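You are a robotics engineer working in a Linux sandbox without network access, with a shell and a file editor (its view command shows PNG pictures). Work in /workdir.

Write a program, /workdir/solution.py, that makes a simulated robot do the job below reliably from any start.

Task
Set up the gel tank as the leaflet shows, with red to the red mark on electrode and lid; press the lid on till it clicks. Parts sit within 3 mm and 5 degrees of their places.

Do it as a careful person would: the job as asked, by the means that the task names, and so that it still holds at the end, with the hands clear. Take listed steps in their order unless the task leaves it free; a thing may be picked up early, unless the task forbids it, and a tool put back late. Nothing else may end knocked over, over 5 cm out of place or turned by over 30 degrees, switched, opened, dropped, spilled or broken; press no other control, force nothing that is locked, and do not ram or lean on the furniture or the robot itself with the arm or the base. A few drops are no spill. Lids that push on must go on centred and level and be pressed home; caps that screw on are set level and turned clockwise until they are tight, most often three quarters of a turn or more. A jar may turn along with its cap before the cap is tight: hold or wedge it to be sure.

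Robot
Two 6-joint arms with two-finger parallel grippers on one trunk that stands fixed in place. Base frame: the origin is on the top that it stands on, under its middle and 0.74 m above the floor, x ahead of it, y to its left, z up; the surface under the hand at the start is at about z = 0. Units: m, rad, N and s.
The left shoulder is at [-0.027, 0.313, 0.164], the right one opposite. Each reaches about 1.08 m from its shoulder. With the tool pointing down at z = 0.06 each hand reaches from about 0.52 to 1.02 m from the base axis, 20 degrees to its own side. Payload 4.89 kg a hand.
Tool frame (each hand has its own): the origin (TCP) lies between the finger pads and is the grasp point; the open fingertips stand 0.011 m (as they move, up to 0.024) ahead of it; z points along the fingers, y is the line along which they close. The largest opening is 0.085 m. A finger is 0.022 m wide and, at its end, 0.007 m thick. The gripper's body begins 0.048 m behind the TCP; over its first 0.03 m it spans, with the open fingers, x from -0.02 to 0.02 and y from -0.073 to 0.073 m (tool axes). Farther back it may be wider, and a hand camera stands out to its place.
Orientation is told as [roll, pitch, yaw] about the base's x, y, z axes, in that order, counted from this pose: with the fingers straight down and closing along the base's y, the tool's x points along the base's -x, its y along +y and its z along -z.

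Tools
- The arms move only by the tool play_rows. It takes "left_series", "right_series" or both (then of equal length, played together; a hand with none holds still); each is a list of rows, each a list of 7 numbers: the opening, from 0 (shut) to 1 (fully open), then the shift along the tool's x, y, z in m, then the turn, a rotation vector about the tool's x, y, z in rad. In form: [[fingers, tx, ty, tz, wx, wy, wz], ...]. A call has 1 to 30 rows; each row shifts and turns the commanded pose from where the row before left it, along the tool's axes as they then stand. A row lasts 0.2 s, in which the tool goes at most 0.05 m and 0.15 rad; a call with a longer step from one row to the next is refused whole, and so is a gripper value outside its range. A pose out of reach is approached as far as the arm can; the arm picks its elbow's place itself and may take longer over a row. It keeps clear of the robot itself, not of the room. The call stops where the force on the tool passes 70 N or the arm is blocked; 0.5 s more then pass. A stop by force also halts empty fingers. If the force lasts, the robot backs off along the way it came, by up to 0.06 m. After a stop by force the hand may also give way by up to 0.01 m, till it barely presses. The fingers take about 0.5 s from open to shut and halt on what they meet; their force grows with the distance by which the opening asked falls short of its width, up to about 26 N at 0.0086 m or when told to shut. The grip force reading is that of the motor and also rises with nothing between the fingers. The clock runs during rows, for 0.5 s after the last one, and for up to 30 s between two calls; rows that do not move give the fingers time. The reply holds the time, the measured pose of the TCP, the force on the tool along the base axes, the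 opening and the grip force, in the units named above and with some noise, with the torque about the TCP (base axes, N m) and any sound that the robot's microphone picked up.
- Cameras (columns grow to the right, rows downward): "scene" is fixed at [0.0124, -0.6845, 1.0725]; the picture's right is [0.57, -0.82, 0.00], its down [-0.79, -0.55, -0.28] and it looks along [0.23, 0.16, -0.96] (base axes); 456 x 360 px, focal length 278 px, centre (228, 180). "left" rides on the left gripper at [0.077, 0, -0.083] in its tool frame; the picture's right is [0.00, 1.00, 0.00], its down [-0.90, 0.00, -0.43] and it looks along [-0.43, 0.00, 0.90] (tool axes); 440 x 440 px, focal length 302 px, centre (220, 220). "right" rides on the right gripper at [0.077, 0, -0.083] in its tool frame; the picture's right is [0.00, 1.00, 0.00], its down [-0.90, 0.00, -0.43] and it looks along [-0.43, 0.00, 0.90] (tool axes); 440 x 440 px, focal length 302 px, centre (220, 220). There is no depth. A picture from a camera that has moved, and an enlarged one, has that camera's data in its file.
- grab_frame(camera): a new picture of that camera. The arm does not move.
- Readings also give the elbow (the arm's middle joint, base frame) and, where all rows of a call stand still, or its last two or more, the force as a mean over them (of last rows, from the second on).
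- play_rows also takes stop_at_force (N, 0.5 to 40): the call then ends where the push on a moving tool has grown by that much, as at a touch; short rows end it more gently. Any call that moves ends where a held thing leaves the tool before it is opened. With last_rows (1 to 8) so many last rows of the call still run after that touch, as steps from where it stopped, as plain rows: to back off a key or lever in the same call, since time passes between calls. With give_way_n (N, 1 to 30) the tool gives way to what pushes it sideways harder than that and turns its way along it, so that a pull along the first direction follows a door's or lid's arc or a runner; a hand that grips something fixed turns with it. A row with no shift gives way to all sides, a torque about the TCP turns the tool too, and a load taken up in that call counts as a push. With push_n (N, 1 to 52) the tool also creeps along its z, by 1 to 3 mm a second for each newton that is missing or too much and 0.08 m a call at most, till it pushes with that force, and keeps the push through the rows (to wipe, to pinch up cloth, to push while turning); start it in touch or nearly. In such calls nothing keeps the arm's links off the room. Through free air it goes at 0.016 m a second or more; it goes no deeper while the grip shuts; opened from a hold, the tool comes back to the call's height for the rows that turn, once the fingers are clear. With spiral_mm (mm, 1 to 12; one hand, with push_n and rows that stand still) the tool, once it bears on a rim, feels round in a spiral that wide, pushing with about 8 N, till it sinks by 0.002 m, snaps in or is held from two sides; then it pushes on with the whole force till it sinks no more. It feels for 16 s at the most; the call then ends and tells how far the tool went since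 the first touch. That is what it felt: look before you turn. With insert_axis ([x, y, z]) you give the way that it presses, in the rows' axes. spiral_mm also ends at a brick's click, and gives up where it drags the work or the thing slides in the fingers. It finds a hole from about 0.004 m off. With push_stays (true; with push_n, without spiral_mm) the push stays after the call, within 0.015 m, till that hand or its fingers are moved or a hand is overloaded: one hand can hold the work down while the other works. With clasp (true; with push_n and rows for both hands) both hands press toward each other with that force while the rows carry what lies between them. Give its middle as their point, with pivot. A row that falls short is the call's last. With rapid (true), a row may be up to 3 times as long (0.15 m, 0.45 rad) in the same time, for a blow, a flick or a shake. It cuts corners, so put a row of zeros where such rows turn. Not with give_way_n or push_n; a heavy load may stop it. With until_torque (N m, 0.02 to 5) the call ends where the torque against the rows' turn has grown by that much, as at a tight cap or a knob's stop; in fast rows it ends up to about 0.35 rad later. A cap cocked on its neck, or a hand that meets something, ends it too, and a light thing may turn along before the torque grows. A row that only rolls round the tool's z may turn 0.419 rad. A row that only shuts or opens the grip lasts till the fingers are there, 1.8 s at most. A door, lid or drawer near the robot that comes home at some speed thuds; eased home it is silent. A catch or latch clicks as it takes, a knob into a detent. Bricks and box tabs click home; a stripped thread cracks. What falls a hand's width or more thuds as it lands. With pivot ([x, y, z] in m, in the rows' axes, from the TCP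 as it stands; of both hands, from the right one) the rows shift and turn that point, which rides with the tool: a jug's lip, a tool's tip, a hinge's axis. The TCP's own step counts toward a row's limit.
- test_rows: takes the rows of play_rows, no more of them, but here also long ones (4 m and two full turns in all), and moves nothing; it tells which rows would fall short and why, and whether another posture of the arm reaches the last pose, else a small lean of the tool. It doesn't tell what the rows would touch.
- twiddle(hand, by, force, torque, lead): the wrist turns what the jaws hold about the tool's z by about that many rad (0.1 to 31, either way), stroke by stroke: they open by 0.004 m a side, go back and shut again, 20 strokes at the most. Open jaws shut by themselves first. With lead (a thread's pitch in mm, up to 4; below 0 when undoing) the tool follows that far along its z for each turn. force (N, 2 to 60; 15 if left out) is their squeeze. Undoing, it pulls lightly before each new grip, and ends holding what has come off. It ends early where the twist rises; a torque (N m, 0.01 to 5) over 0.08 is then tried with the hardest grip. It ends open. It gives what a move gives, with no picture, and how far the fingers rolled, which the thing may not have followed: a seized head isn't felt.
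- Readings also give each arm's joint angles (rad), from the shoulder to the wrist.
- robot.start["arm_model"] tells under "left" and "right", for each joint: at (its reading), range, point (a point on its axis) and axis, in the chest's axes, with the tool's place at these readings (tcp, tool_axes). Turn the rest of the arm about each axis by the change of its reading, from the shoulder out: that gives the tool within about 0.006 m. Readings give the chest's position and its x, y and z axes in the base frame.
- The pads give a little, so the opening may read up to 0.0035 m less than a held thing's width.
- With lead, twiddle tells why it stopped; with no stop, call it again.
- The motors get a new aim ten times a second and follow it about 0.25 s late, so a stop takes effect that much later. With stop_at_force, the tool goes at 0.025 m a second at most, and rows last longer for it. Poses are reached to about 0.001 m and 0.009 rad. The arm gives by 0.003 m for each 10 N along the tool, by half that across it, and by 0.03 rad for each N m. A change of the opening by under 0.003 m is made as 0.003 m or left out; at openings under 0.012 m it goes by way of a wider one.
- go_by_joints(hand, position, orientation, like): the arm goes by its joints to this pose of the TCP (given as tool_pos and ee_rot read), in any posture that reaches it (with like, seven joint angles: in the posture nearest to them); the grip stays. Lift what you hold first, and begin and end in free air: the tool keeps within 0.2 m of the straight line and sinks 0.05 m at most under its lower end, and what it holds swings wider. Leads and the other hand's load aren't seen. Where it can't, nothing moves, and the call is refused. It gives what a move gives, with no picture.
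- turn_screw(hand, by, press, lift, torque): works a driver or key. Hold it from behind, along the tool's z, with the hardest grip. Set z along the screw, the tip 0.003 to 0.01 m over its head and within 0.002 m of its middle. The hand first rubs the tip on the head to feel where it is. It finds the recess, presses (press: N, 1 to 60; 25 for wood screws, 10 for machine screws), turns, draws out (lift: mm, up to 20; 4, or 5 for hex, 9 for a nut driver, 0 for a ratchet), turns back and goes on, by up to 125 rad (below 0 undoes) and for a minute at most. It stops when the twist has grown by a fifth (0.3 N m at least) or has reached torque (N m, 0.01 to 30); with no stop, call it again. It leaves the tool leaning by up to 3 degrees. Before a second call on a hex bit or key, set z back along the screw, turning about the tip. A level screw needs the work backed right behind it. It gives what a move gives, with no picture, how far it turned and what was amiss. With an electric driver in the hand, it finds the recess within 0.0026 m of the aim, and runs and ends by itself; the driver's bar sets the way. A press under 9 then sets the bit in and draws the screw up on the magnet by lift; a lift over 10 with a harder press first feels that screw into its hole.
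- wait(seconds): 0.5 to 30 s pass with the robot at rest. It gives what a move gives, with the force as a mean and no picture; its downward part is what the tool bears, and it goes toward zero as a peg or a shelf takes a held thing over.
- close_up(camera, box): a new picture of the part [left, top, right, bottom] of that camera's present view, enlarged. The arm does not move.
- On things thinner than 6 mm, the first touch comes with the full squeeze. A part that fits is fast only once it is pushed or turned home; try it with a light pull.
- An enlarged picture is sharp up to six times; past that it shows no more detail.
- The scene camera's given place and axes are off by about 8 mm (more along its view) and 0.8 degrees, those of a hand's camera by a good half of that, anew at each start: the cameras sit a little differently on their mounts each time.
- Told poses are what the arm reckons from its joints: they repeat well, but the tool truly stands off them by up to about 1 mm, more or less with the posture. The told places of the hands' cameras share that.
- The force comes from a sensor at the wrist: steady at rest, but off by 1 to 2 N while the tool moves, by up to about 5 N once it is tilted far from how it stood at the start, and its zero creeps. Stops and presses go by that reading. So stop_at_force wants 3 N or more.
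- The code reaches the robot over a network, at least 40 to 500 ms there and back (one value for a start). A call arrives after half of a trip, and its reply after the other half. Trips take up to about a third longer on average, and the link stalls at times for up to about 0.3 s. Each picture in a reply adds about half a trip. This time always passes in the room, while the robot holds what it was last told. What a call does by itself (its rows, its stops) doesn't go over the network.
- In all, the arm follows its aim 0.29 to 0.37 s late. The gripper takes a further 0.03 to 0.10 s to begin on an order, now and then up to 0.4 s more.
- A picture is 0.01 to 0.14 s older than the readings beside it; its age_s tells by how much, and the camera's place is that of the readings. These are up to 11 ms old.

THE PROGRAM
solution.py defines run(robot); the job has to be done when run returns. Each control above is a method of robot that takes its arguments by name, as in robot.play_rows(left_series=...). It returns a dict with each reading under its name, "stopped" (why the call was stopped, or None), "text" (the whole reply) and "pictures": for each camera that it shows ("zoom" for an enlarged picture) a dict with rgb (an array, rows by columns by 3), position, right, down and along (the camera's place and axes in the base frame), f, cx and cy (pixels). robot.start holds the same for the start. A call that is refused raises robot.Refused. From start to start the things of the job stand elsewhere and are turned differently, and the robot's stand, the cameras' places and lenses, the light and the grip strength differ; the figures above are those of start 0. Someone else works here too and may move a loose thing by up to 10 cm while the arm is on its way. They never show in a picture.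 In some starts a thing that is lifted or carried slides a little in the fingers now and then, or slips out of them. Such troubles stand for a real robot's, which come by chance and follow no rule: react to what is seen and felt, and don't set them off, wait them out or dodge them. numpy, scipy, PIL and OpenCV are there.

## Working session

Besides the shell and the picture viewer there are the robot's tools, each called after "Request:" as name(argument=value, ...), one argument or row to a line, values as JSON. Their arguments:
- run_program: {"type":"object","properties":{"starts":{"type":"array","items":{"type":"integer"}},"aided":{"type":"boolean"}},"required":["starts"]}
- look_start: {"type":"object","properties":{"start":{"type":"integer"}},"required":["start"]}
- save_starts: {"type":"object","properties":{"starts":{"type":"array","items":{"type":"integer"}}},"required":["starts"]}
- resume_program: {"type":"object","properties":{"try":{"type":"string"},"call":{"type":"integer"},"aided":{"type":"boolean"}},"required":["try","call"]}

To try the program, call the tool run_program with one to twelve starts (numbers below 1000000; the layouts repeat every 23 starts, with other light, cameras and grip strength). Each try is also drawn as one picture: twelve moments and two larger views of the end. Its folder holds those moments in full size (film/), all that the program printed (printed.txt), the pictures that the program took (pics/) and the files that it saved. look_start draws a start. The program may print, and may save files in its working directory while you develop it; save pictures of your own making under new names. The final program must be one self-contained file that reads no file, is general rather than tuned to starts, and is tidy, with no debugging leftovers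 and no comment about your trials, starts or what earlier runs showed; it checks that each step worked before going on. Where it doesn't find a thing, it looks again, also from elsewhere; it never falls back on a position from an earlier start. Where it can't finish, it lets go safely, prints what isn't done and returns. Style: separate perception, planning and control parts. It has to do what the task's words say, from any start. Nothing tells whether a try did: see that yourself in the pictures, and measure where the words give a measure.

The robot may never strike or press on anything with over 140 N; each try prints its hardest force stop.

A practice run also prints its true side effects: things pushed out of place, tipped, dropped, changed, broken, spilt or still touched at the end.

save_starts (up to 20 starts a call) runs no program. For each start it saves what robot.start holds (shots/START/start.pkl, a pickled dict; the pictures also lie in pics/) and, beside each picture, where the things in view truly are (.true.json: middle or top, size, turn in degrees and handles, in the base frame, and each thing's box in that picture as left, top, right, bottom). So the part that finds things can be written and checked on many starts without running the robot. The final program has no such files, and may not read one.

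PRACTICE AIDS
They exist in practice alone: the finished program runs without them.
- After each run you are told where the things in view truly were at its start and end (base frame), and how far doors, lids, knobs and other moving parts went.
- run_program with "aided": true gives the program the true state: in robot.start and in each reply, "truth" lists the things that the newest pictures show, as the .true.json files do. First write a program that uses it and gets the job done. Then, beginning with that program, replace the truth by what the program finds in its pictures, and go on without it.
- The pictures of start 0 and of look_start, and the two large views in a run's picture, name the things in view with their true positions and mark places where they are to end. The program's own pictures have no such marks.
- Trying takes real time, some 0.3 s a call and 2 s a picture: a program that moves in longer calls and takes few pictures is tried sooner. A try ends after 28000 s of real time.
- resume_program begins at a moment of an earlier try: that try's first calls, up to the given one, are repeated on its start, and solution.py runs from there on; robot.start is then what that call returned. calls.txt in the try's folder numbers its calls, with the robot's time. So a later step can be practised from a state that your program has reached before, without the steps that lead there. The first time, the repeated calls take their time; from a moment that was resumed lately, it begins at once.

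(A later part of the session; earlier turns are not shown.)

```bash
cd /workdir && ls -la . src dev && cat src/00_head.py src/10_geometry.py src/20_parts.py
```

```text
.:
total 68
drwxr-xr-x  9 agent agent  4096 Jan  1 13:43 .
drwxr-xr-x 22 root  root   4096 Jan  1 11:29 ..
drwxr-xr-x  2 agent agent  4096 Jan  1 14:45 dev
drwxr-xr-x  3 agent agent  4096 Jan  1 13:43 old
drwxr-xr-x  2 agent agent  4096 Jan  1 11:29 pics
drwxr-xr-x 24 agent agent  4096 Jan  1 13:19 runs
drwxr-xr-x 52 agent agent  4096 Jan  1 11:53 shots
-rw-r--r--  1 agent agent 30613 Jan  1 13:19 solution.py
drwxr-xr-x  2 agent agent  4096 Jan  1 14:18 src
drwxr-xr-x  3 agent agent  4096 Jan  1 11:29 start0

dev:
total 4332
drwxr-xr-x 2 agent agent    4096 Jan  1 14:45 .
drwxr-xr-x 9 agent agent    4096 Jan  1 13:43 ..
-rw-r--r-- 1 agent agent    8225 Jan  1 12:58 aided1.py
-rw-r--r-- 1 agent agent    2446 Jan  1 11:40 base0.py
-rwxr-xr-x 1 agent agent     154 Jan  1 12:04 build.sh
-rw-r--r-- 1 agent agent     604 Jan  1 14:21 cal_010_start1.pkl
-rw-r--r-- 1 agent agent     604 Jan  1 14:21 cal_010_start6.pkl
-rw-r--r-- 1 agent agent     604 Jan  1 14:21 cal_011_start0.pkl
-rw-r--r-- 1 agent agent     604 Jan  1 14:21 cal_011_start10.pkl
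-rw-r--r-- 1 agent agent     604 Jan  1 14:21 cal_011_start11.pkl
-rw-r--r-- 1 agent agent     604 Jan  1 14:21 cal_011_start12.pkl
-rw-r--r-- 1 agent agent     604 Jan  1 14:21 cal_011_start13.pkl
-rw-r--r-- 1 agent agent     604 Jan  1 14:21 cal_011_start2.pkl
-rw-r--r-- 1 agent agent     604 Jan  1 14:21 cal_011_start3.pkl
-rw-r--r-- 1 agent agent     604 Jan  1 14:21 cal_011_start4.pkl
-rw-r--r-- 1 agent agent     604 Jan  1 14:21 cal_011_start5.pkl
-rw-r--r-- 1 agent agent     604 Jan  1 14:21 cal_011_start7.pkl
-rw-r--r-- 1 agent agent     604 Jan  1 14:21 cal_011_start8.pkl
-rw-r--r-- 1 agent agent     604 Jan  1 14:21 cal_011_start9.pkl
-rw-r--r-- 1 agent agent    1069 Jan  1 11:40 e1.py
-rw-r--r-- 1 agent agent    1317 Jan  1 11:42 e2.py
-rw-r--r-- 1 agent agent    1396 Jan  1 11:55 e3.py
-rw-r--r-- 1 agent agent    1725 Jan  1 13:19 e4.py
-rw-r--r-- 1 agent agent    1818 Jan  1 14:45 env.py
-rw-r--r-- 1 agent agent    2637 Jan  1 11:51 feas.py
-rw-r--r-- 1 agent agent     814 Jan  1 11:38 lay.py
-rw-r--r-- 1 agent agent     943 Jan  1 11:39 leaf.py
-rw-r--r-- 1 agent agent     260 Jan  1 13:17 logs.py
-rw-r--r-- 1 agent agent  963982 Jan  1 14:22 m.png
-rw-r--r-- 1 agent agent    1815 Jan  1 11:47 m1.py
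-rw-r--r-- 1 agent agent 3231498 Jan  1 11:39 m2.png
-rw-r--r-- 1 agent agent     968 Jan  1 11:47 m2.py
-rw-r--r-- 1 agent agent    1886 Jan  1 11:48 m3.py
-rw-r--r-- 1 agent agent    1118 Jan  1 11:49 m4.py
-rw-r--r-- 1 agent agent    1007 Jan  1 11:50 mast.py
-rw-r--r-- 1 agent agent    3767 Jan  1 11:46 meas.py
-rw-r--r-- 1 agent agent     616 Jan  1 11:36 mont.py
-rw-r--r-- 1 agent agent     860 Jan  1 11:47 ortho.py
-rw-r--r-- 1 agent agent    1138 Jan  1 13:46 p1.py
-rw-r--r-- 1 agent agent     373 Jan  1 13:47 p2.py
-rw-r--r-- 1 agent agent    1735 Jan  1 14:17 p3.py
-rw-r--r-- 1 agent agent     907 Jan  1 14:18 p4.py
-rw-r--r-- 1 agent agent     676 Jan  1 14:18 p5.py
-rw-r--r-- 1 agent agent     692 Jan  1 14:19 p6.py
-rw-r--r-- 1 agent agent     714 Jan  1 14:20 p7.py
-rw-r--r-- 1 agent agent    1802 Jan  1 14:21 p8.py
-rw-r--r-- 1 agent agent     464 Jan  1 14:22 p9.py
-rw-r--r-- 1 agent agent    1022 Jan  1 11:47 q.pkl
-rw-r--r-- 1 agent agent    1228 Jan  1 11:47 q2.pkl
-rw-r--r-- 1 agent agent    1353 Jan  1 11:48 q3.pkl
-rw-r--r-- 1 agent agent     394 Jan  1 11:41 showlog.py
-rw-r--r-- 1 agent agent    1140 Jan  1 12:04 t1.py
-rw-r--r-- 1 agent agent    1036 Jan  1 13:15 t2.py
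-rw-r--r-- 1 agent agent     890 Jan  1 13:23 t3.py
-rw-r--r-- 1 agent agent    1354 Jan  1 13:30 t4.py
-rw-r--r-- 1 agent agent     553 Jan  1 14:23 t5.py
-rw-r--r-- 1 agent agent     709 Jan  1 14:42 t6.py
-rw-r--r-- 1 agent agent    2864 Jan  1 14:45 t7.py

src:
total 96
drwxr-xr-x 2 agent agent  4096 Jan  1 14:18 .
drwxr-xr-x 9 agent agent  4096 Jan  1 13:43 ..
-rw-r--r-- 1 agent agent   302 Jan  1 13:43 00_head.py
-rw-r--r-- 1 agent agent  2057 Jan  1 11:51 10_geometry.py
-rw-r--r-- 1 agent agent 12919 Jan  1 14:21 20_parts.py
-rw-r--r-- 1 agent agent 18165 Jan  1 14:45 30_perception.py
-rw-r--r-- 1 agent agent  8265 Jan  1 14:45 40_arm.py
-rw-r--r-- 1 agent agent 20507 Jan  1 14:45 45_planner.py
-rw-r--r-- 1 agent agent  4370 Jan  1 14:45 50_hand.py
"""Sets up a gel tank: electrodes, carrier, casting gates, combs and lid."""

import itertools
from dataclasses import dataclass
from functools import cache, cached_property

import cv2
import numpy as np
from scipy.optimize import least_squares
from scipy.spatial.transform import Rotation

MM = 1e-3


# ---------------------------------------------------------------------------
# Geometry
# ---------------------------------------------------------------------------

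def rot(axis, angle):
    """Turn about the x, y or z axis (0, 1, 2); a list of angles gives a stack."""
    angle = np.asarray(angle, float)
    c, s = np.cos(angle), np.sin(angle)
    i, j = (axis + 1) % 3, (axis + 2) % 3
    m = np.zeros(angle.shape + (3, 3))
    m[..., axis, axis] = 1.0
    m[..., i, i], m[..., j, j], m[..., j, i], m[..., i, j] = c, c, s, -s
    return m


def frame(position=(0.0, 0.0, 0.0), axes=np.eye(3)):
    m = np.eye(4)
    m[:3, :3], m[:3, 3] = axes, position
    return m


def flat_frame(x, y, yaw=0.0, z=0.0):
    return frame((x, y, z), rot(2, yaw))


def turned(axis, angle):
    return frame(axes=rot(axis, angle))


def twist_frame(twist):
    """Frame from a shift and a rotation vector."""
    return frame(twist[:3], cv2.Rodrigues(np.array(twist[3:], float))[0])


def turn_vector(axes):
    return Rotation.from_matrix(axes).as_rotvec()


def inverse(m):
    return frame(-m[:3, :3].T @ m[:3, 3], m[:3, :3].T)


def carry(m, points):
    return np.asarray(points) @ m[:3, :3].T + m[:3, 3]


def raised(m, height):
    return frame((0.0, 0.0, height)) @ m


def yaw_of(m):
    return np.arctan2(m[1, 0], m[0, 0])


def wrap(angle):
    return (angle + np.pi) % (2 * np.pi) - np.pi


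def unit(v):
    return v / (np.linalg.norm(v, axis=-1, keepdims=True) + 1e-12)


def apart(a, b):
    """Distance and angle between two frames."""
    return (np.linalg.norm(a[:3, 3] - b[:3, 3]),
            np.linalg.norm(turn_vector(a[:3, :3].T @ b[:3, :3])))


def between(a, b, step, turn):
    """Frames on the straight way from a (left out) to b."""
    distance, angle = apart(a, b)
    count = int(max(1, np.ceil(distance / step), np.ceil(angle / turn)))
    spin = turn_vector(a[:3, :3].T @ b[:3, :3])
    return [frame(a[:3, 3] + (b[:3, 3] - a[:3, 3]) * t, a[:3, :3] @ cv2.Rodrigues(spin * t)[0])
            for t in np.arange(1, count + 1) / count]


# ---------------------------------------------------------------------------
# The things of the job, measured in mm. Each has its origin under its middle
# and z up; the tank's and the lid's x points to the red end, a plate's x
# through its faces.
# ---------------------------------------------------------------------------

CHANNELS = (None, "any", "light", "dark", "warm", "red", "orange", "yellow", "green", "blue", "purple")
SIDES = (-1, 1)


def span(extent):
    """A range as (low, high); a single number n stands for -n..n."""
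    return (-extent, extent) if np.isscalar(extent) else tuple(sorted(extent))


def block(x, y, z):
    """A box as its middle and its half sizes, in m."""
    spans = np.array([span(x), span(y), span(z)]) * MM
    return np.array([spans.mean(axis=1), (spans[:, 1] - spans[:, 0]) / 2])


def corners(box):
    return box[0] + box[1] * np.array(list(itertools.product(SIDES, repeat=3)))


def rectangle(u, v):
    (u0, u1), (v0, v1) = span(u), span(v)
    return [(u0, v0), (u1, v0), (u1, v1), (u0, v1)]


def circle(u, radius):
    return [(u + radius * np.cos(a), radius * np.sin(a)) for a in np.arange(16) * np.pi / 8]


def prism(outline, extent, rim="any", crease="any", axis=2, step=3.0, foot=True, rounding=0.0):
    """Points on the edges of an anticlockwise outline drawn out along an axis.

    Each row holds a point, the normals of the two faces that meet there, the channels
    in which the edge shows with one and with both faces in view, and its radius.
    """
    outline, (low, high), rows = np.array(outline, float), span(extent), []
    sides = np.roll(outline, -1, axis=0) - outline
    normals = np.c_[unit(sides[:, ::-1] * (1, -1)), np.zeros(len(sides))]

    def add(start, end, first, second):
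        count = max(int(round(np.linalg.norm(end - start) / step)), 1 if len(outline) > 4 else 3)
        for t in (np.arange(count) + 0.5) / count:
            rows.append([(start + t * (end - start)) * MM, first, second])

    for i, (point, side) in enumerate(zip(outline, sides)):
        for level, facing in ((high, 1), (low, -1))[:1 + foot]:
            add(np.r_[point, level], np.r_[point + side, level], normals[i], (0, 0, facing))
        if high > low and np.cross(normals[i - 1], normals[i])[2] > 0:
            add(np.r_[point, low], np.r_[point, high], normals[i - 1], normals[i])
    rows = np.roll(np.array(rows), axis + 1, axis=2).reshape(-1, 9)
    return np.c_[rows, np.tile((CHANNELS.index(rim), CHANNELS.index(crease), rounding * MM), (len(rows), 1))]


def rim_probes(channel, x, y, z, margin, count):
    """Probes across the outline of a rectangle: (channel, point inside, point outside)."""
    long = [(channel, (u, s * (y - margin), z), (u, s * (y + margin), z))
            for s in SIDES for u in np.linspace(-x + 2 * margin, x - 2 * margin, count)]
    return long + [(channel, (s * (x - margin), v, z), (s * (x + margin), v, z))
                   for s in SIDES for v in (-y / 2, y / 2)]


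@dataclass(frozen=True, eq=False)
class Pinch:
    """A piece of a part that the fingers can close on, along one of the part's axes."""
    piece: np.ndarray
    axis: int
    opening: float
    penalty: float = 0.0

    @property
    def width(self):
        return 2 * self.piece[1, self.axis]


@dataclass(frozen=True, eq=False)
class Shape:
    solids: list                # boxes that make up the thing
    edges: np.ndarray           # rows of prism()
    probes: list = ()           # contrasts that tell it from above, see rim_probes()
    enough: float = 0.0         # the probes' least sum where the thing stands
    paints: list = ()           # (box, channel, weight) for telling it in any attitude
    pinches: list = ()
    rests: list = ()            # attitudes in which it may be put down on the bench
    twins: list = ()            # turns about its middle that leave it looking the same
    entry: float = 0.0          # how far over its seat it first meets its guides
    clear: bool = False         # hides nothing that lies behind it

    @cached_property
    def hull(self):
        return np.vstack([corners(box) for box in self.solids])

    @cached_property
    def bounds(self):
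        return block(*(np.c_[self.hull.min(axis=0), self.hull.max(axis=0)] / MM))

    def alike(self, pose):
        """The frames that stand for the same placing as this one."""
        middle = frame(self.bounds[0])
        return [pose] + [pose @ middle @ twin @ inverse(middle) for twin in self.twins]


UPRIGHT, HALF_TURN = np.eye(4), turned(2, np.pi)
LYING = [turned(1, s * np.pi / 2) for s in SIDES]


def tank_shape():
    solids = [block(125, 50, (0, 10)), block(106, 32, (10, 14)), block(63.5, 28.5, (14, 26))]
    base = prism(rectangle(125, 50), (1, 10), "dark", None, step=5, rounding=1.5)
    edges = [base[np.abs(np.abs(base[:, 0]) - 90 * MM) > 27 * MM],     # not beside the labels
             prism(rectangle(111.2, 37.1), (40, 40), "blue", None, step=5, foot=False),
             prism(rectangle(63.5, 28.5), (26, 26), "light", "light", step=5, foot=False)]
    probes = rim_probes("dark", 125, 50, 10, 7, 4)
    for s in SIDES:
        solids += [block(106, (s * 28.5, s * 32), (10, 48)), block((s * 102.5, s * 106), 32, (10, 48)),
                   block(111, (s * 32, s * 37), (35, 40)), block((s * 106, s * 111), 37, (35, 40))]
        solids += [block((t * x - 1.75, t * x + 1.75), (s * 24, s * 28.5), (14, 46))
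                   for t in SIDES for x in (52.3, 62.3, 92)]
        probes += [("red", (x, s * 43, 10), (-x, s * 43, 10)) for x in (75, 90, 105)]
        probes += [("light", (s * 45, y, 26), (s * 85, y, 14)) for y in (-12, 12)]
        probes += [("blue", (s * 85, y, 14), (s * 30, y, 26)) for y in (-12, 12)]
    labels = [(block((67, 113), (s * 40, s * 47), (10, 10.5)), "red", 1) for s in SIDES]
    return Shape(solids, np.vstack(edges), probes, 12, labels)


def rack_shape(length, solids, slots, colours):
    probes = rim_probes("dark", length, 31, 4, 7, 3)
    probes += [(colour, (x, s * y, 45), (x, s * 60, 4))
               for colour in colours for x in slots for s in SIDES for y in (8, 20)]
    return Shape([block(length, 31, (0, 4))] + solids,
                 prism(rectangle(length, 31), (0, 4), "dark", None, step=4), probes, 16, twins=[HALF_TURN])


def plate_pinches(thickness, z, opening):
    body = block(thickness / 2, 28, z)
    return [Pinch(body, 0, opening), Pinch(body, 1, 0.070, 0.02)]


def electrode_shape(channel):
    body, pin = block(4, 28, (0, 52)), block(2.3, 2.3, (52, 67))
    edges = [prism(rectangle(4, 28), (0, 52), channel if channel == "red" else "any"),
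             prism(circle(0, 3.8), (52, 53.5), "yellow", None),
             prism(circle(0, 2), (54, 65.5), "yellow", None, step=2, foot=False)]
    return Shape([body, pin], np.vstack(edges), paints=[(body, channel, 1), (pin, "yellow", 6)],
                 pinches=plate_pinches(8, (0, 52), 0.026) + [Pinch(body, 2, 0.085, 0.04)],
                 rests=[UPRIGHT] + LYING, twins=[HALF_TURN], entry=0.034)


def gate_shape():
    body = block(3, 28, (0, 42))
    return Shape([body], prism(rectangle(3, 28), (0, 42), "orange"), paints=[(body, "orange", 1)],
                 pinches=plate_pinches(6, (0, 42), 0.022) + [Pinch(body, 2, 0.056, 0.04)],
                 rests=[UPRIGHT] + LYING, twins=[turned(axis, np.pi) for axis in range(3)], entry=0.022)


def comb_shape(channel):
    spine, teeth = block(2.5, 28, (22.5, 44)), block(1, 22.5, (0, 22.5))
    return Shape([spine, teeth], prism(rectangle(2.5, 28), (22.5, 44), channel),
                 paints=[(spine, channel, 1), (teeth, channel, 0.5)],
                 pinches=plate_pinches(5, (22.5, 44), 0.019) + [Pinch(block(1, 22.5, (0, 44)), 2, 0.058, 0.05)],
                 rests=LYING, twins=[HALF_TURN], entry=0.030)


def carrier_shape():
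    notches = [(x + dx, z) for x in (28, 0, -28)
               for dx, z in ((5, 36), (2.8, 33), (2.8, 28.5), (-2.8, 28.5), (-2.8, 33), (-5, 36))]
    wall = [(z, x) for x, z in [(-50, 0), (50, 0), (50, 36)] + notches + [(-50, 36)]][::-1]
    floor = block(50, 28, (0, 4))
    solids, edges, probes = [floor], [prism(rectangle(50, 23), (0, 4))], []
    pinches = [Pinch(block(50, 28, (0, 36)), 1, 0.074), Pinch(block(50, 19, (0, 4)), 2, 0.022, 0.04)]
    for s in SIDES:
        y = (s * 23, s * 28)
        solids += [block(50, y, (0, 28.5))]
        solids += [block((t * a, t * b), y, (28.5, 36)) for t in SIDES for a, b in ((4, 24), (32, 50))]
        edges += [prism(wall, y, axis=1)]
        probes += [("light", (t * x, s * 25.5, 36), (t * x, s * beside, 36))
                   for t in SIDES for x in (10, 18, 38, 46) for beside in (18, 33)]
        probes += [("light", (x + dx, s * 25.5, 36), (x, s * 25.5, 36))
                   for x in (-28, 0, 28, -55, 55) for dx in (-11, 11) if abs(x + dx) < 50]
        pinches += [Pinch(block(50, y, (4, 36)), 1, 0.024, 0.015)]
    return Shape(solids, np.vstack(edges), probes, pinches=pinches, rests=[UPRIGHT] + LYING,
                 twins=[HALF_TURN], entry=0.022)


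def lid_shape():
    handle = block(25, 7, (46, 64))
    sockets = [block((s * 91, s * 105), 7, (46, 56)) for s in SIDES]
    edges = [prism(rectangle(111, 37), (0, 46), step=8),
             prism(rectangle(24.8, 7), (46, 64), "dark", None, step=2.5, rounding=1.8),
             prism(circle(-98, 8.8), (46, 56), "dark", None),
             prism(circle(98, 8.8), (46, 56), "red", None)]
    probes = [("warm", outside, inside) for _, inside, outside in rim_probes(None, 111, 37, 46, 12, 3)]
    probes += [("dark", (x, 0, 64), (x, s * 22, 46)) for s in SIDES for x in (-18, 0, 18)]
    probes += [("dark", (s * 18, 0, 64), (s * x, 0, 46)) for s in SIDES for x in (45, 70)]
    probes += [(channel, (x, 0, 54), (x + dx, s * dy, 46)) for channel, x in (("dark", -98), ("red", 98))
               for s in SIDES for dx, dy in ((0, 22), (-0.2 * x, 18), (-0.3 * x, 5))]
    return Shape([block(111, 37, (0, 46)), handle] + sockets, np.vstack(edges), probes,
                 paints=[(handle, "dark", 1), (sockets[0], "dark", 1), (sockets[1], "red", 2)],
                 pinches=[Pinch(handle, 1, 0.040), Pinch(handle, 0, 0.070, 0.012)],
                 rests=[UPRIGHT], entry=0.041, clear=True)


# A leaflet's origin is the middle of its lower front edge; its face leans back along y.
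LEAFLET_WIDTH, LEAFLET_SIDE = 420, [(0, 0), (193, 0), (155, 265)]


def leaflet_shape():
    x, slope = LEAFLET_WIDTH / 2, np.r_[0, LEAFLET_SIDE[2]]
    probes = [("warm", np.r_[u, 0, 0] + 0.05 * slope, (u, -18, 0)) for u in np.linspace(20 - x, x - 20, 10)]
    probes += [("warm", np.r_[s * (x - 14), 0, 0] + t * slope, np.r_[s * (x + 18), 0, 0] + t * slope)
               for s in SIDES for t in (0.05, 0.2, 0.35, 0.5, 0.7, 0.9)]
    edges = prism(LEAFLET_SIDE, x, "warm", "warm", axis=0, step=8)
    on_face = np.abs(edges[:, 1:3] @ unit(slope[:0:-1] * (1, -1))) < MM
    steps = [block(x, (t * slope[1], 193 - 38 * t), (t * slope[2], (t + 0.1) * slope[2])) for t in np.arange(10) / 10]
    return Shape(steps, edges[on_face], probes, 12, clear=True)


PLATE_SLOTS, COMB_SLOTS = (-63, -21, 21, 63), (-42, 0, 42)
SHAPES = {
    "leaflet": leaflet_shape(),
    "tank": tank_shape(),
    "plate rack": rack_shape(
        87, [block((x + s * 4.3, x + s * 8.3), 28, (4, 16)) for x in PLATE_SLOTS for s in SIDES],
        PLATE_SLOTS, ("red", "orange")),
    "comb rack": rack_shape(
        72, [block(59, (s * 23, s * 28), (4, 28.5)) for s in SIDES]
        + [block((s * a, s * b), (t * 23, t * 28), (28.5, 36))
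           for s in SIDES for t in SIDES for a, b in ((4, 38), (46, 59))],
        COMB_SLOTS, ("yellow", "purple", "green")),
    "red electrode": electrode_shape("red"),
    "black electrode": electrode_shape("dark"),
    "carrier": carrier_shape(),
    "first gate": gate_shape(),
    "second gate": gate_shape(),
    "purple comb": comb_shape("purple"),
    "yellow comb": comb_shape("yellow"),
    "green comb": comb_shape("green"),
    "lid": lid_shape(),
}

# Each rack's slots, the height at which parts stand in them, and the parts that it keeps.
RACKS = {
    "plate rack": (PLATE_SLOTS, 4, ("red electrode", "first gate", "second gate", "black electrode")),
    "comb rack": (COMB_SLOTS, 6, ("purple comb", "yellow comb", "green comb")),
}

# The leaflet's steps in their order: each part and its seat (x, z) in the tank.
SEATS = {
    "red electrode": (98, 14),
    "black electrode": (-98, 14),
    "carrier": (0, 26),
    "first gate": (57.3, 26),
    "second gate": (-57.3, 26),
    "purple comb": (28, 32),
    "yellow comb": (0, 32),
    "green comb": (-28, 32),
    "lid": (0, 40),
}


def seat_of(thing, tank):
    x, z = SEATS[thing]
    return tank @ frame((x * MM, 0.0, z * MM))


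def finger_reach(gap):
    """How far the fingertips stand ahead of the TCP at an opening."""
    return 0.0243 - 0.0133 * ((gap - 0.015) / 0.070) ** 2
```

```bash
cd /workdir && cat src/30_perception.py
```

```text
# ---------------------------------------------------------------------------
# Perception
# ---------------------------------------------------------------------------

HUES = {"red": (-2, 11), "orange": (21, 10), "yellow": (46, 13), "green": (143, 24),
        "blue": (214, 14), "purple": (273, 24)}          # middle and half width, in degrees
CONTRASTS = {"light": 0.10, "dark": 0.35, "warm": 0.025}  # a clear step; 0.5 for the hues


def camera_frame(shot):
    return frame(shot["position"], np.c_[shot["right"], shot["down"], shot["along"]])


def bench_white(rgb):
    """The colour of the bare bench: that of the picture's smooth and brighter parts."""
    image = cv2.GaussianBlur(rgb.astype(np.float32), (0, 0), 2)
    light = np.log(image.mean(axis=2) + 5)
    busy = cv2.GaussianBlur(np.abs(light - cv2.GaussianBlur(light, (0, 0), 4)), (0, 0), 6)
    return np.median(image[(busy <= np.percentile(busy, 50)) & (light >= np.percentile(light, 35))], axis=0)


def finger_hulls(gap):
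    """Corners of convex pieces that cover the fingers, in the tool's frame."""
    half, tip, hulls = gap / 2 / MM, finger_reach(gap) / MM, [corners(block(21, 40, (-80, -46)))]
    for s in SIDES:
        knuckle = corners(block(14, (s * (half + 2), s * (half + 21)), (tip - 56, tip - 38)))
        hulls += [corners(block(11, (s * half, s * (half + 7)), (tip - 38, tip - 1))),
                  np.vstack([knuckle, corners(block(12, (s * (half + 2), s * (half + 14)), (tip - 36, tip - 15)))]),
                  np.vstack([knuckle, corners(block(19, (s * 10, s * 68), (-80, -58)))])]
    return hulls


def sample(image, pixels):
    """The image at these pixels (rows by columns by 2); NaN outside it."""
    return cv2.remap(image, pixels.astype(np.float32), None, cv2.INTER_LINEAR, borderValue=(np.nan,) * 4)


def hidden_by(boxes, eye, points):
    """Which points lie behind or in one of the boxes, seen from the eye."""
    if not len(boxes):
        return np.zeros(len(points), bool)
    boxes = np.array(boxes)
    rays = (points - eye + 1e-9)[:, None]
    middle = (boxes[:, 0] - eye) / rays
    half = np.maximum(boxes[:, 1] - 0.4 * MM, 0) / np.abs(rays)
    enter, leave = (middle - half).max(axis=2), (middle + half).min(axis=2)
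    return ((enter < leave) & (enter < 1) & (leave > 0)).any(axis=1)


class Eye:
    """What is learnt about a camera: its white, and how it truly sits on its mount."""

    def __init__(self):
        self.whites, self.mount = [], np.eye(4)
        self.slack = 0.010      # how far off the mount may still be

    @property
    def white(self):
        return np.median(self.whites, axis=0).astype(np.float32)


class Picture:
    """A hand camera's picture, with the pose of the hand and the robot's body at that time."""

    def __init__(self, shot, eye, tool, gap, body):
        self.rgb, self.focal, self.eye = shot["rgb"], shot["f"], eye
        self.centre = np.array([shot["cx"], shot["cy"]]) - 0.5
        self.told = camera_frame(shot)
        self.tool, self.gap, self.body = tool, gap, body
        self.channels = {}

    @property
    def camera(self):
        return self.told @ self.eye.mount

    def project(self, points, mount=None):
        """Pixels and depths of points given in the base frame."""
        local = carry(inverse(self.camera if mount is None else self.told @ mount), points)
        depth = np.maximum(local[..., 2], 0.01)
        return self.centre + self.focal * local[..., :2] / depth[..., None], depth

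    def at_height(self, pixels, height):
        """Where the rays through the pixels meet a level plane."""
        camera = self.camera
        rays = np.c_[(pixels - self.centre) / self.focal, np.ones(len(pixels))] @ camera[:3, :3].T
        return camera[:3, 3] + rays * (height - camera[2, 3]) / np.minimum(rays[:, 2:], -0.05)

    def cover(self, hulls):
        """Mask of the pixels that convex pieces take up."""
        mask = np.zeros(self.rgb.shape[:2], np.uint8)
        for hull in hulls:
            pixels, depth = self.project(hull)
            if depth.max() > 0.03:
                cv2.fillConvexPoly(mask, cv2.convexHull(pixels.clip(-2e4, 2e4).round().astype(np.int32)), 1)
        return mask

    @cached_property
    def blind(self):
        """Mask of the pixels that show the robot itself."""
        mask = self.cover([carry(self.tool, hull) for hull in finger_hulls(self.gap)])
        size = 2 * int(self.eye.slack * self.focal / 0.12) + 1
        mask = cv2.dilate(mask, cv2.getStructuringElement(cv2.MORPH_ELLIPSE, (size, size)))
        rows, columns = np.indices(mask.shape)
        rays = unit(np.dstack([columns - self.centre[0], rows - self.centre[1], np.full(mask.shape, self.focal)]))
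        centres, radii = carry(inverse(self.camera), self.body[0]), self.body[1]
        distances = np.linalg.norm(centres, axis=1)
        limits = np.sqrt(np.maximum(distances ** 2 - radii ** 2, 1e-6))
        return (mask > 0) | (rays.astype(np.float32) @ centres.T.astype(np.float32) > limits).any(axis=2)

    def channel(self, name):
        """A map of brightness or of one colour; NaN where the robot is in the way."""
        if name not in self.channels:
            blur = 1.5 if name == "warm" else 0.7
            image = cv2.GaussianBlur(self.rgb.astype(np.float32), (0, 0), blur) / self.eye.white
            if name in HUES:
                hue, saturation, value = cv2.split(cv2.cvtColor(image, cv2.COLOR_RGB2HSV))
                middle, half = HUES[name]
                window = np.clip((half - np.abs((hue - middle + 180) % 360 - 180)) / 6 + 0.5, 0, 1)
                strength = saturation * value / (value + 0.06) * (1.8 if name == "blue" else 1.0)
                result = window * np.clip((strength - 0.18) / 0.22, 0, 1)
            elif name == "warm":
                result = np.clip((image[..., 0] - image[..., 2]) / (image.sum(axis=2) + 0.3), -0.02, 0.08)
            elif name == "colour":
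                result = image
            else:
                result = np.log(image.mean(axis=2) + 0.08) * (-1 if name == "dark" else 1)
            result[self.blind] = np.nan
            self.channels[name] = result.astype(np.float32)
        return self.channels[name]

    @cached_property
    def grain(self):
        """Size of the chance steps in brightness from one pixel to the next."""
        return np.nanmedian(np.abs(np.diff(self.channel("colour"), axis=1)))

    def open_to(self, points, others):
        """Which points are in the picture and hidden neither by the robot nor by other things."""
        pixels, depth = self.project(points)
        seen = np.isfinite(sample(self.channel("light"), pixels[None])[0]) & (depth > 0.03)
        for thing, pose in others.items():
            if seen.any() and not SHAPES[thing].clear:
                local = inverse(pose)
                seen[seen] = ~hidden_by(SHAPES[thing].solids, carry(local, self.camera[:3, 3]),
                                        carry(local, points[seen]))
        return seen


@dataclass
class Outline:
    """A thing's edge points in one picture, and the steps in brightness found beside them."""
    points: np.ndarray      # in the thing's frame
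    pixels: np.ndarray
    normals: np.ndarray
    moves: np.ndarray       # pixels along the normal for each m that the point moves
    blur: np.ndarray        # pixels by which a true edge may be off
    steps: np.ndarray       # pixels along the normal to the likeliest steps
    weights: np.ndarray


def steps_beside(picture, pixels, normals, channels, reach):
    """Offsets and weights of the five best steps along each normal at which its channel falls."""
    offsets = np.arange(-reach - 3, reach + 4)
    grid = pixels[:, None] + offsets[:, None] * normals[:, None]
    sideways = 1.5 * normals[:, None, ::-1] * (1, -1)

    def profiles(channel, rows):
        return sum(sample(picture.channel(channel), grid[rows] + k * sideways[rows]) for k in (-1, 0, 1)) / 3

    colours = profiles("colour", slice(None))
    slopes = np.sqrt(((colours[:, 1:-3] - colours[:, 3:-1]) ** 2).mean(axis=2))
    before, here, after = slopes[:, :-2], slopes[:, 1:-1], slopes[:, 2:]
    strength = here / (0.025 * (colours[:, 3:-3].mean(axis=2) + 0.08) + 2.5 * picture.grain)
    weights = np.where((here > before) & (here >= after), strength ** 3 / (1 + strength ** 3), 0)
    for name in set(CHANNELS[index] for index in channels) - {"any"}:
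        rows = channels == CHANNELS.index(name)
        profile = profiles(name, rows)
        fall = np.nan_to_num(profile[:, :-6] - profile[:, 6:]) / CONTRASTS.get(name, 0.5)
        weights[rows] *= np.clip(2 * fall, 0, 1)
    places = offsets[3:-3] + np.where(weights > 0, (after - before) / (4 * here - 2 * (before + after) + 1e-9), 0)
    best = np.argsort(-weights * (1 + 0.01 * np.nan_to_num(strength)), axis=1)[:, :5]
    return np.take_along_axis(places, best, axis=1), np.take_along_axis(weights, best, axis=1)


def trace(picture, shape, pose, others, reach):
    """Looks for the edges of a thing within reach (m) of where the pose has them; None if unseen."""
    eye = carry(inverse(pose), picture.camera[:3, 3])
    points, first, second = shape.edges[:, :3], shape.edges[:, 3:6], shape.edges[:, 6:9]
    view = unit(eye - points)
    facing = np.array([(first * view).sum(axis=1), (second * view).sum(axis=1)])
    across = np.cross(view, unit(np.cross(first, second)))
    rim = facing.min(axis=0) < 0.02
    channels = np.where(rim, shape.edges[:, 9], shape.edges[:, 10]).astype(int)
    keep = (facing.max(axis=0) > 0.08) & (channels > 0) & (np.linalg.norm(across, axis=1) > 0.35)
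    keep[keep] = ~hidden_by(shape.solids, eye, points[keep])
    keep[keep] = picture.open_to(carry(pose, points[keep]), others) if keep.any() else []
    if keep.sum() < 6:
        return None
    across = unit(across * np.sign((across * (first + second)).sum(axis=1))[:, None])
    points = points + shape.edges[:, 11:] * np.where(rim[:, None], across - first - second, -0.3 * (first + second))
    across = across[keep] @ pose[:3, :3].T
    channels = channels[keep]
    spots = carry(pose, points[keep])
    pixels, depth = picture.project(spots)
    tangents = unit(picture.project(spots + MM * np.cross(first, second)[keep] @ pose[:3, :3].T)[0] - pixels)
    normals = tangents[:, ::-1] * (1, -1)
    outward = ((picture.project(spots + MM * across)[0] - pixels) * normals).sum(axis=1) / MM
    normals *= np.sign(outward)[:, None]
    reach = int(np.clip(reach * picture.focal / np.median(depth), 2, 70))
    return Outline(points[keep], pixels, normals, across * np.abs(outward)[:, None],
                   np.hypot(0.6, 0.3 * MM * outward), *steps_beside(picture, pixels, normals, channels, reach))


def agreement(misses, weights, width):
    """Weight and miss of the step that suits each edge point best."""
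    votes = weights * np.exp(-0.5 * (misses / width[:, None]) ** 2)
    best = votes.argmax(axis=-1)[..., None]
    return np.take_along_axis(votes, best, -1)[..., 0], np.take_along_axis(misses, best, -1)[..., 0]


@dataclass
class Sighting:
    pose: np.ndarray
    support: float = 0.0    # share of the edge points in view that the pictures bear out
    count: int = 0          # number of those points
    outlines: list = ()


def fit(thing, guess, pictures, spread, others, axes=np.eye(3), tries=48):
    """Fits a thing's edges to pictures; spread is the guess's doubt along and about the axes."""
    shape, spread = SHAPES[thing], np.array(spread, float)
    hub = frame(carry(guess, shape.bounds[0]), axes)
    radius = np.linalg.norm(shape.bounds[1])
    reach = 2.5 * np.hypot(spread[:3].max(), 0.7 * radius * spread[3:].max())
    random = np.random.default_rng(0)
    twist, pose = np.zeros(6), guess
    for stage in range(3):
        outlines = [trace(picture, shape, pose, others, (reach, 0.003, 0.0015)[stage]) for picture in pictures]
        found = [outline for outline in outlines if outline]
        if not found:
            return Sighting(guess)
        points, moves, blur, steps, weights = (np.concatenate([getattr(o, key) for o in found])
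                                               for key in ("points", "moves", "blur", "steps", "weights"))
        arms, moves = carry(inverse(hub) @ pose, points), moves @ axes
        slope = np.c_[moves, np.cross(arms, moves)] * spread
        doubt = np.linalg.norm(slope, axis=1)
        start = twist / spread
        trial = start + np.r_[np.zeros((1, 6)), 1.2 * random.normal(size=(0 if stage else tries, 6))]
        share = min(0.25, 40 / len(points))     # points on one edge tell much the same
        for loose in (0.5, 0.35, 0.25, 0.15, 0.1, 0.05, 0.02, 0, 0) if stage == 0 else (0, 0, 0, 0):
            width = np.hypot(1.5 * blur, loose * doubt)
            votes, misses = agreement(steps - ((trial - start) @ slope.T)[..., None], weights, width)
            pull = share * votes / width ** 2 * 2.25
            trial += np.linalg.solve((pull[:, None] * slope.T) @ slope + np.eye(6),
                                     ((pull * misses) @ slope - trial)[..., None])[..., 0]
        best = np.argmax(share * 2.25 * votes.sum(axis=1) - 0.5 * (trial ** 2).sum(axis=1))
        twist = trial[best] * spread
        pose = hub @ twist_frame(twist) @ inverse(hub) @ guess
    return Sighting(pose, float(votes[best].mean()), len(points), outlines)


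def flat(shift, turn):
    """The doubt about a thing that stands level."""
    return shift, shift, 0.3 * MM, 0.001, 0.001, turn


def loose(shift, turn):
    return (shift,) * 3 + (turn,) * 3


def calibrate(eye, tank, pictures, others):
    """Finds how the camera sits on its mount, and the tank's place, from several sides."""
    state = np.zeros(10)
    scale = np.array([0.006] * 3 + [0.012] * 3 + [0.02, 0.02, 0.0007, 0.1])

    def unpack(values):
        return twist_frame(values[:6]), tank @ flat_frame(values[6], values[7], values[9], values[8])

    def residuals(scaled, matches):
        mount, pose = unpack(scaled * scale)
        return np.concatenate([3 * scaled] + [
            weight * ((picture.project(carry(pose, points), mount)[0] - targets) * normals).sum(axis=1)
            for picture, points, targets, normals, weight in matches])

    for spread in ((0.009, 0.009, 0.006, 0.02, 0.02, 0.04), loose(0.003, 0.01), loose(0.001, 0.004)):
        eye.mount, pose = unpack(state)
        matches = []
        for picture in pictures:
            sighting = fit("tank", pose, [picture], spread, others)
            if sighting.support > 0.4:
                outline = sighting.outlines[0]
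                votes, misses = agreement(outline.steps, outline.weights, 2 * outline.blur)
                matches.append((picture, outline.points, outline.pixels + misses[:, None] * outline.normals,
                                outline.normals, np.sqrt(votes) / outline.blur))
        state = scale * least_squares(residuals, state / scale, args=(matches,), loss="soft_l1", f_scale=2).x
    eye.mount, pose = unpack(state)
    return fit("tank", pose, pictures, flat(0.5 * MM, 0.003), others)


class Bench:
    """The bench as seen from above, put together from pictures, in square cells."""

    def __init__(self, pictures, middle, radius, cell, others):
        self.pictures, self.cell, self.maps = pictures, cell, {}
        ticks = np.arange(-radius, radius + cell, cell)
        self.grid = np.dstack(np.meshgrid(middle[0] + ticks, middle[1] + ticks, indexing="ij"))
        hulls = [carry(pose, SHAPES[thing].hull) for thing, pose in others.items()]
        self.masks = [picture.cover(hulls) for picture in pictures]

    def map(self, channel, height):
        if (channel, height) not in self.maps:
            points = np.dstack([self.grid, np.full(self.grid.shape[:2], height)])
            total, weight = 0, 0
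            for picture, mask in zip(self.pictures, self.masks):
                pixels, depth = picture.project(points)
                image = np.where(mask, np.nan, picture.channel(channel))
                size = self.cell * picture.focal / max(picture.camera[2, 3], 0.1)
                values = sample(cv2.GaussianBlur(image, (0, 0), 0.3 * size), pixels)
                steep = unit(picture.camera[:3, 3] - points)[..., 2].clip(0) ** 10 / depth ** 2
                known = np.isfinite(values) & (depth > 0.03)
                total, weight = total + np.where(known, values * steep, 0), weight + known * steep
            self.maps[channel, height] = (total / np.where(weight > 0, weight, np.nan)).astype(np.float32)
        return self.maps[channel, height]

    def search(self, thing, count):
        """The likeliest places of a thing that stands upright, as (score, pose)."""
        shape, size = SHAPES[thing], len(self.grid)
        spots = np.array([(inside, outside) for _, inside, outside in shape.probes]) * MM
        extent = np.linalg.norm(spots[..., :2], axis=-1).max()
        pad = int(extent / self.cell) + 2
        padded = cache(lambda channel, height: np.pad(self.map(channel, height), pad, constant_values=np.nan)
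                       / np.float32(CONTRASTS.get(channel, 0.5)))
        best, heading = np.full((size, size), -np.inf, np.float32), np.zeros((size, size))
        for yaw in np.arange(0, np.pi * (1 if shape.twins else 2), 1.5 * self.cell / extent):
            cells = pad + np.round(spots @ rot(2, yaw).T / self.cell).astype(int)
            score = np.zeros((size, size), np.float32)
            for (channel, *_), spot, cell in zip(shape.probes, spots, cells):
                inside, outside = (padded(channel, round(z, 4))[i:i + size, j:j + size]
                                   for z, (i, j, _) in zip(spot[:, 2], cell))
                score += cv2.patchNaNs(np.clip(inside - outside, -1, 1), 0)
            heading[score > best] = yaw
            best = np.maximum(best, score)
        found = []
        for _ in range(count):
            i, j = np.unravel_index(best.argmax(), best.shape)
            found.append((best[i, j], flat_frame(*self.grid[i, j], heading[i, j])))
            best[np.linalg.norm(self.grid - self.grid[i, j], axis=2) < 0.25 * extent] = -np.inf
        return found
```

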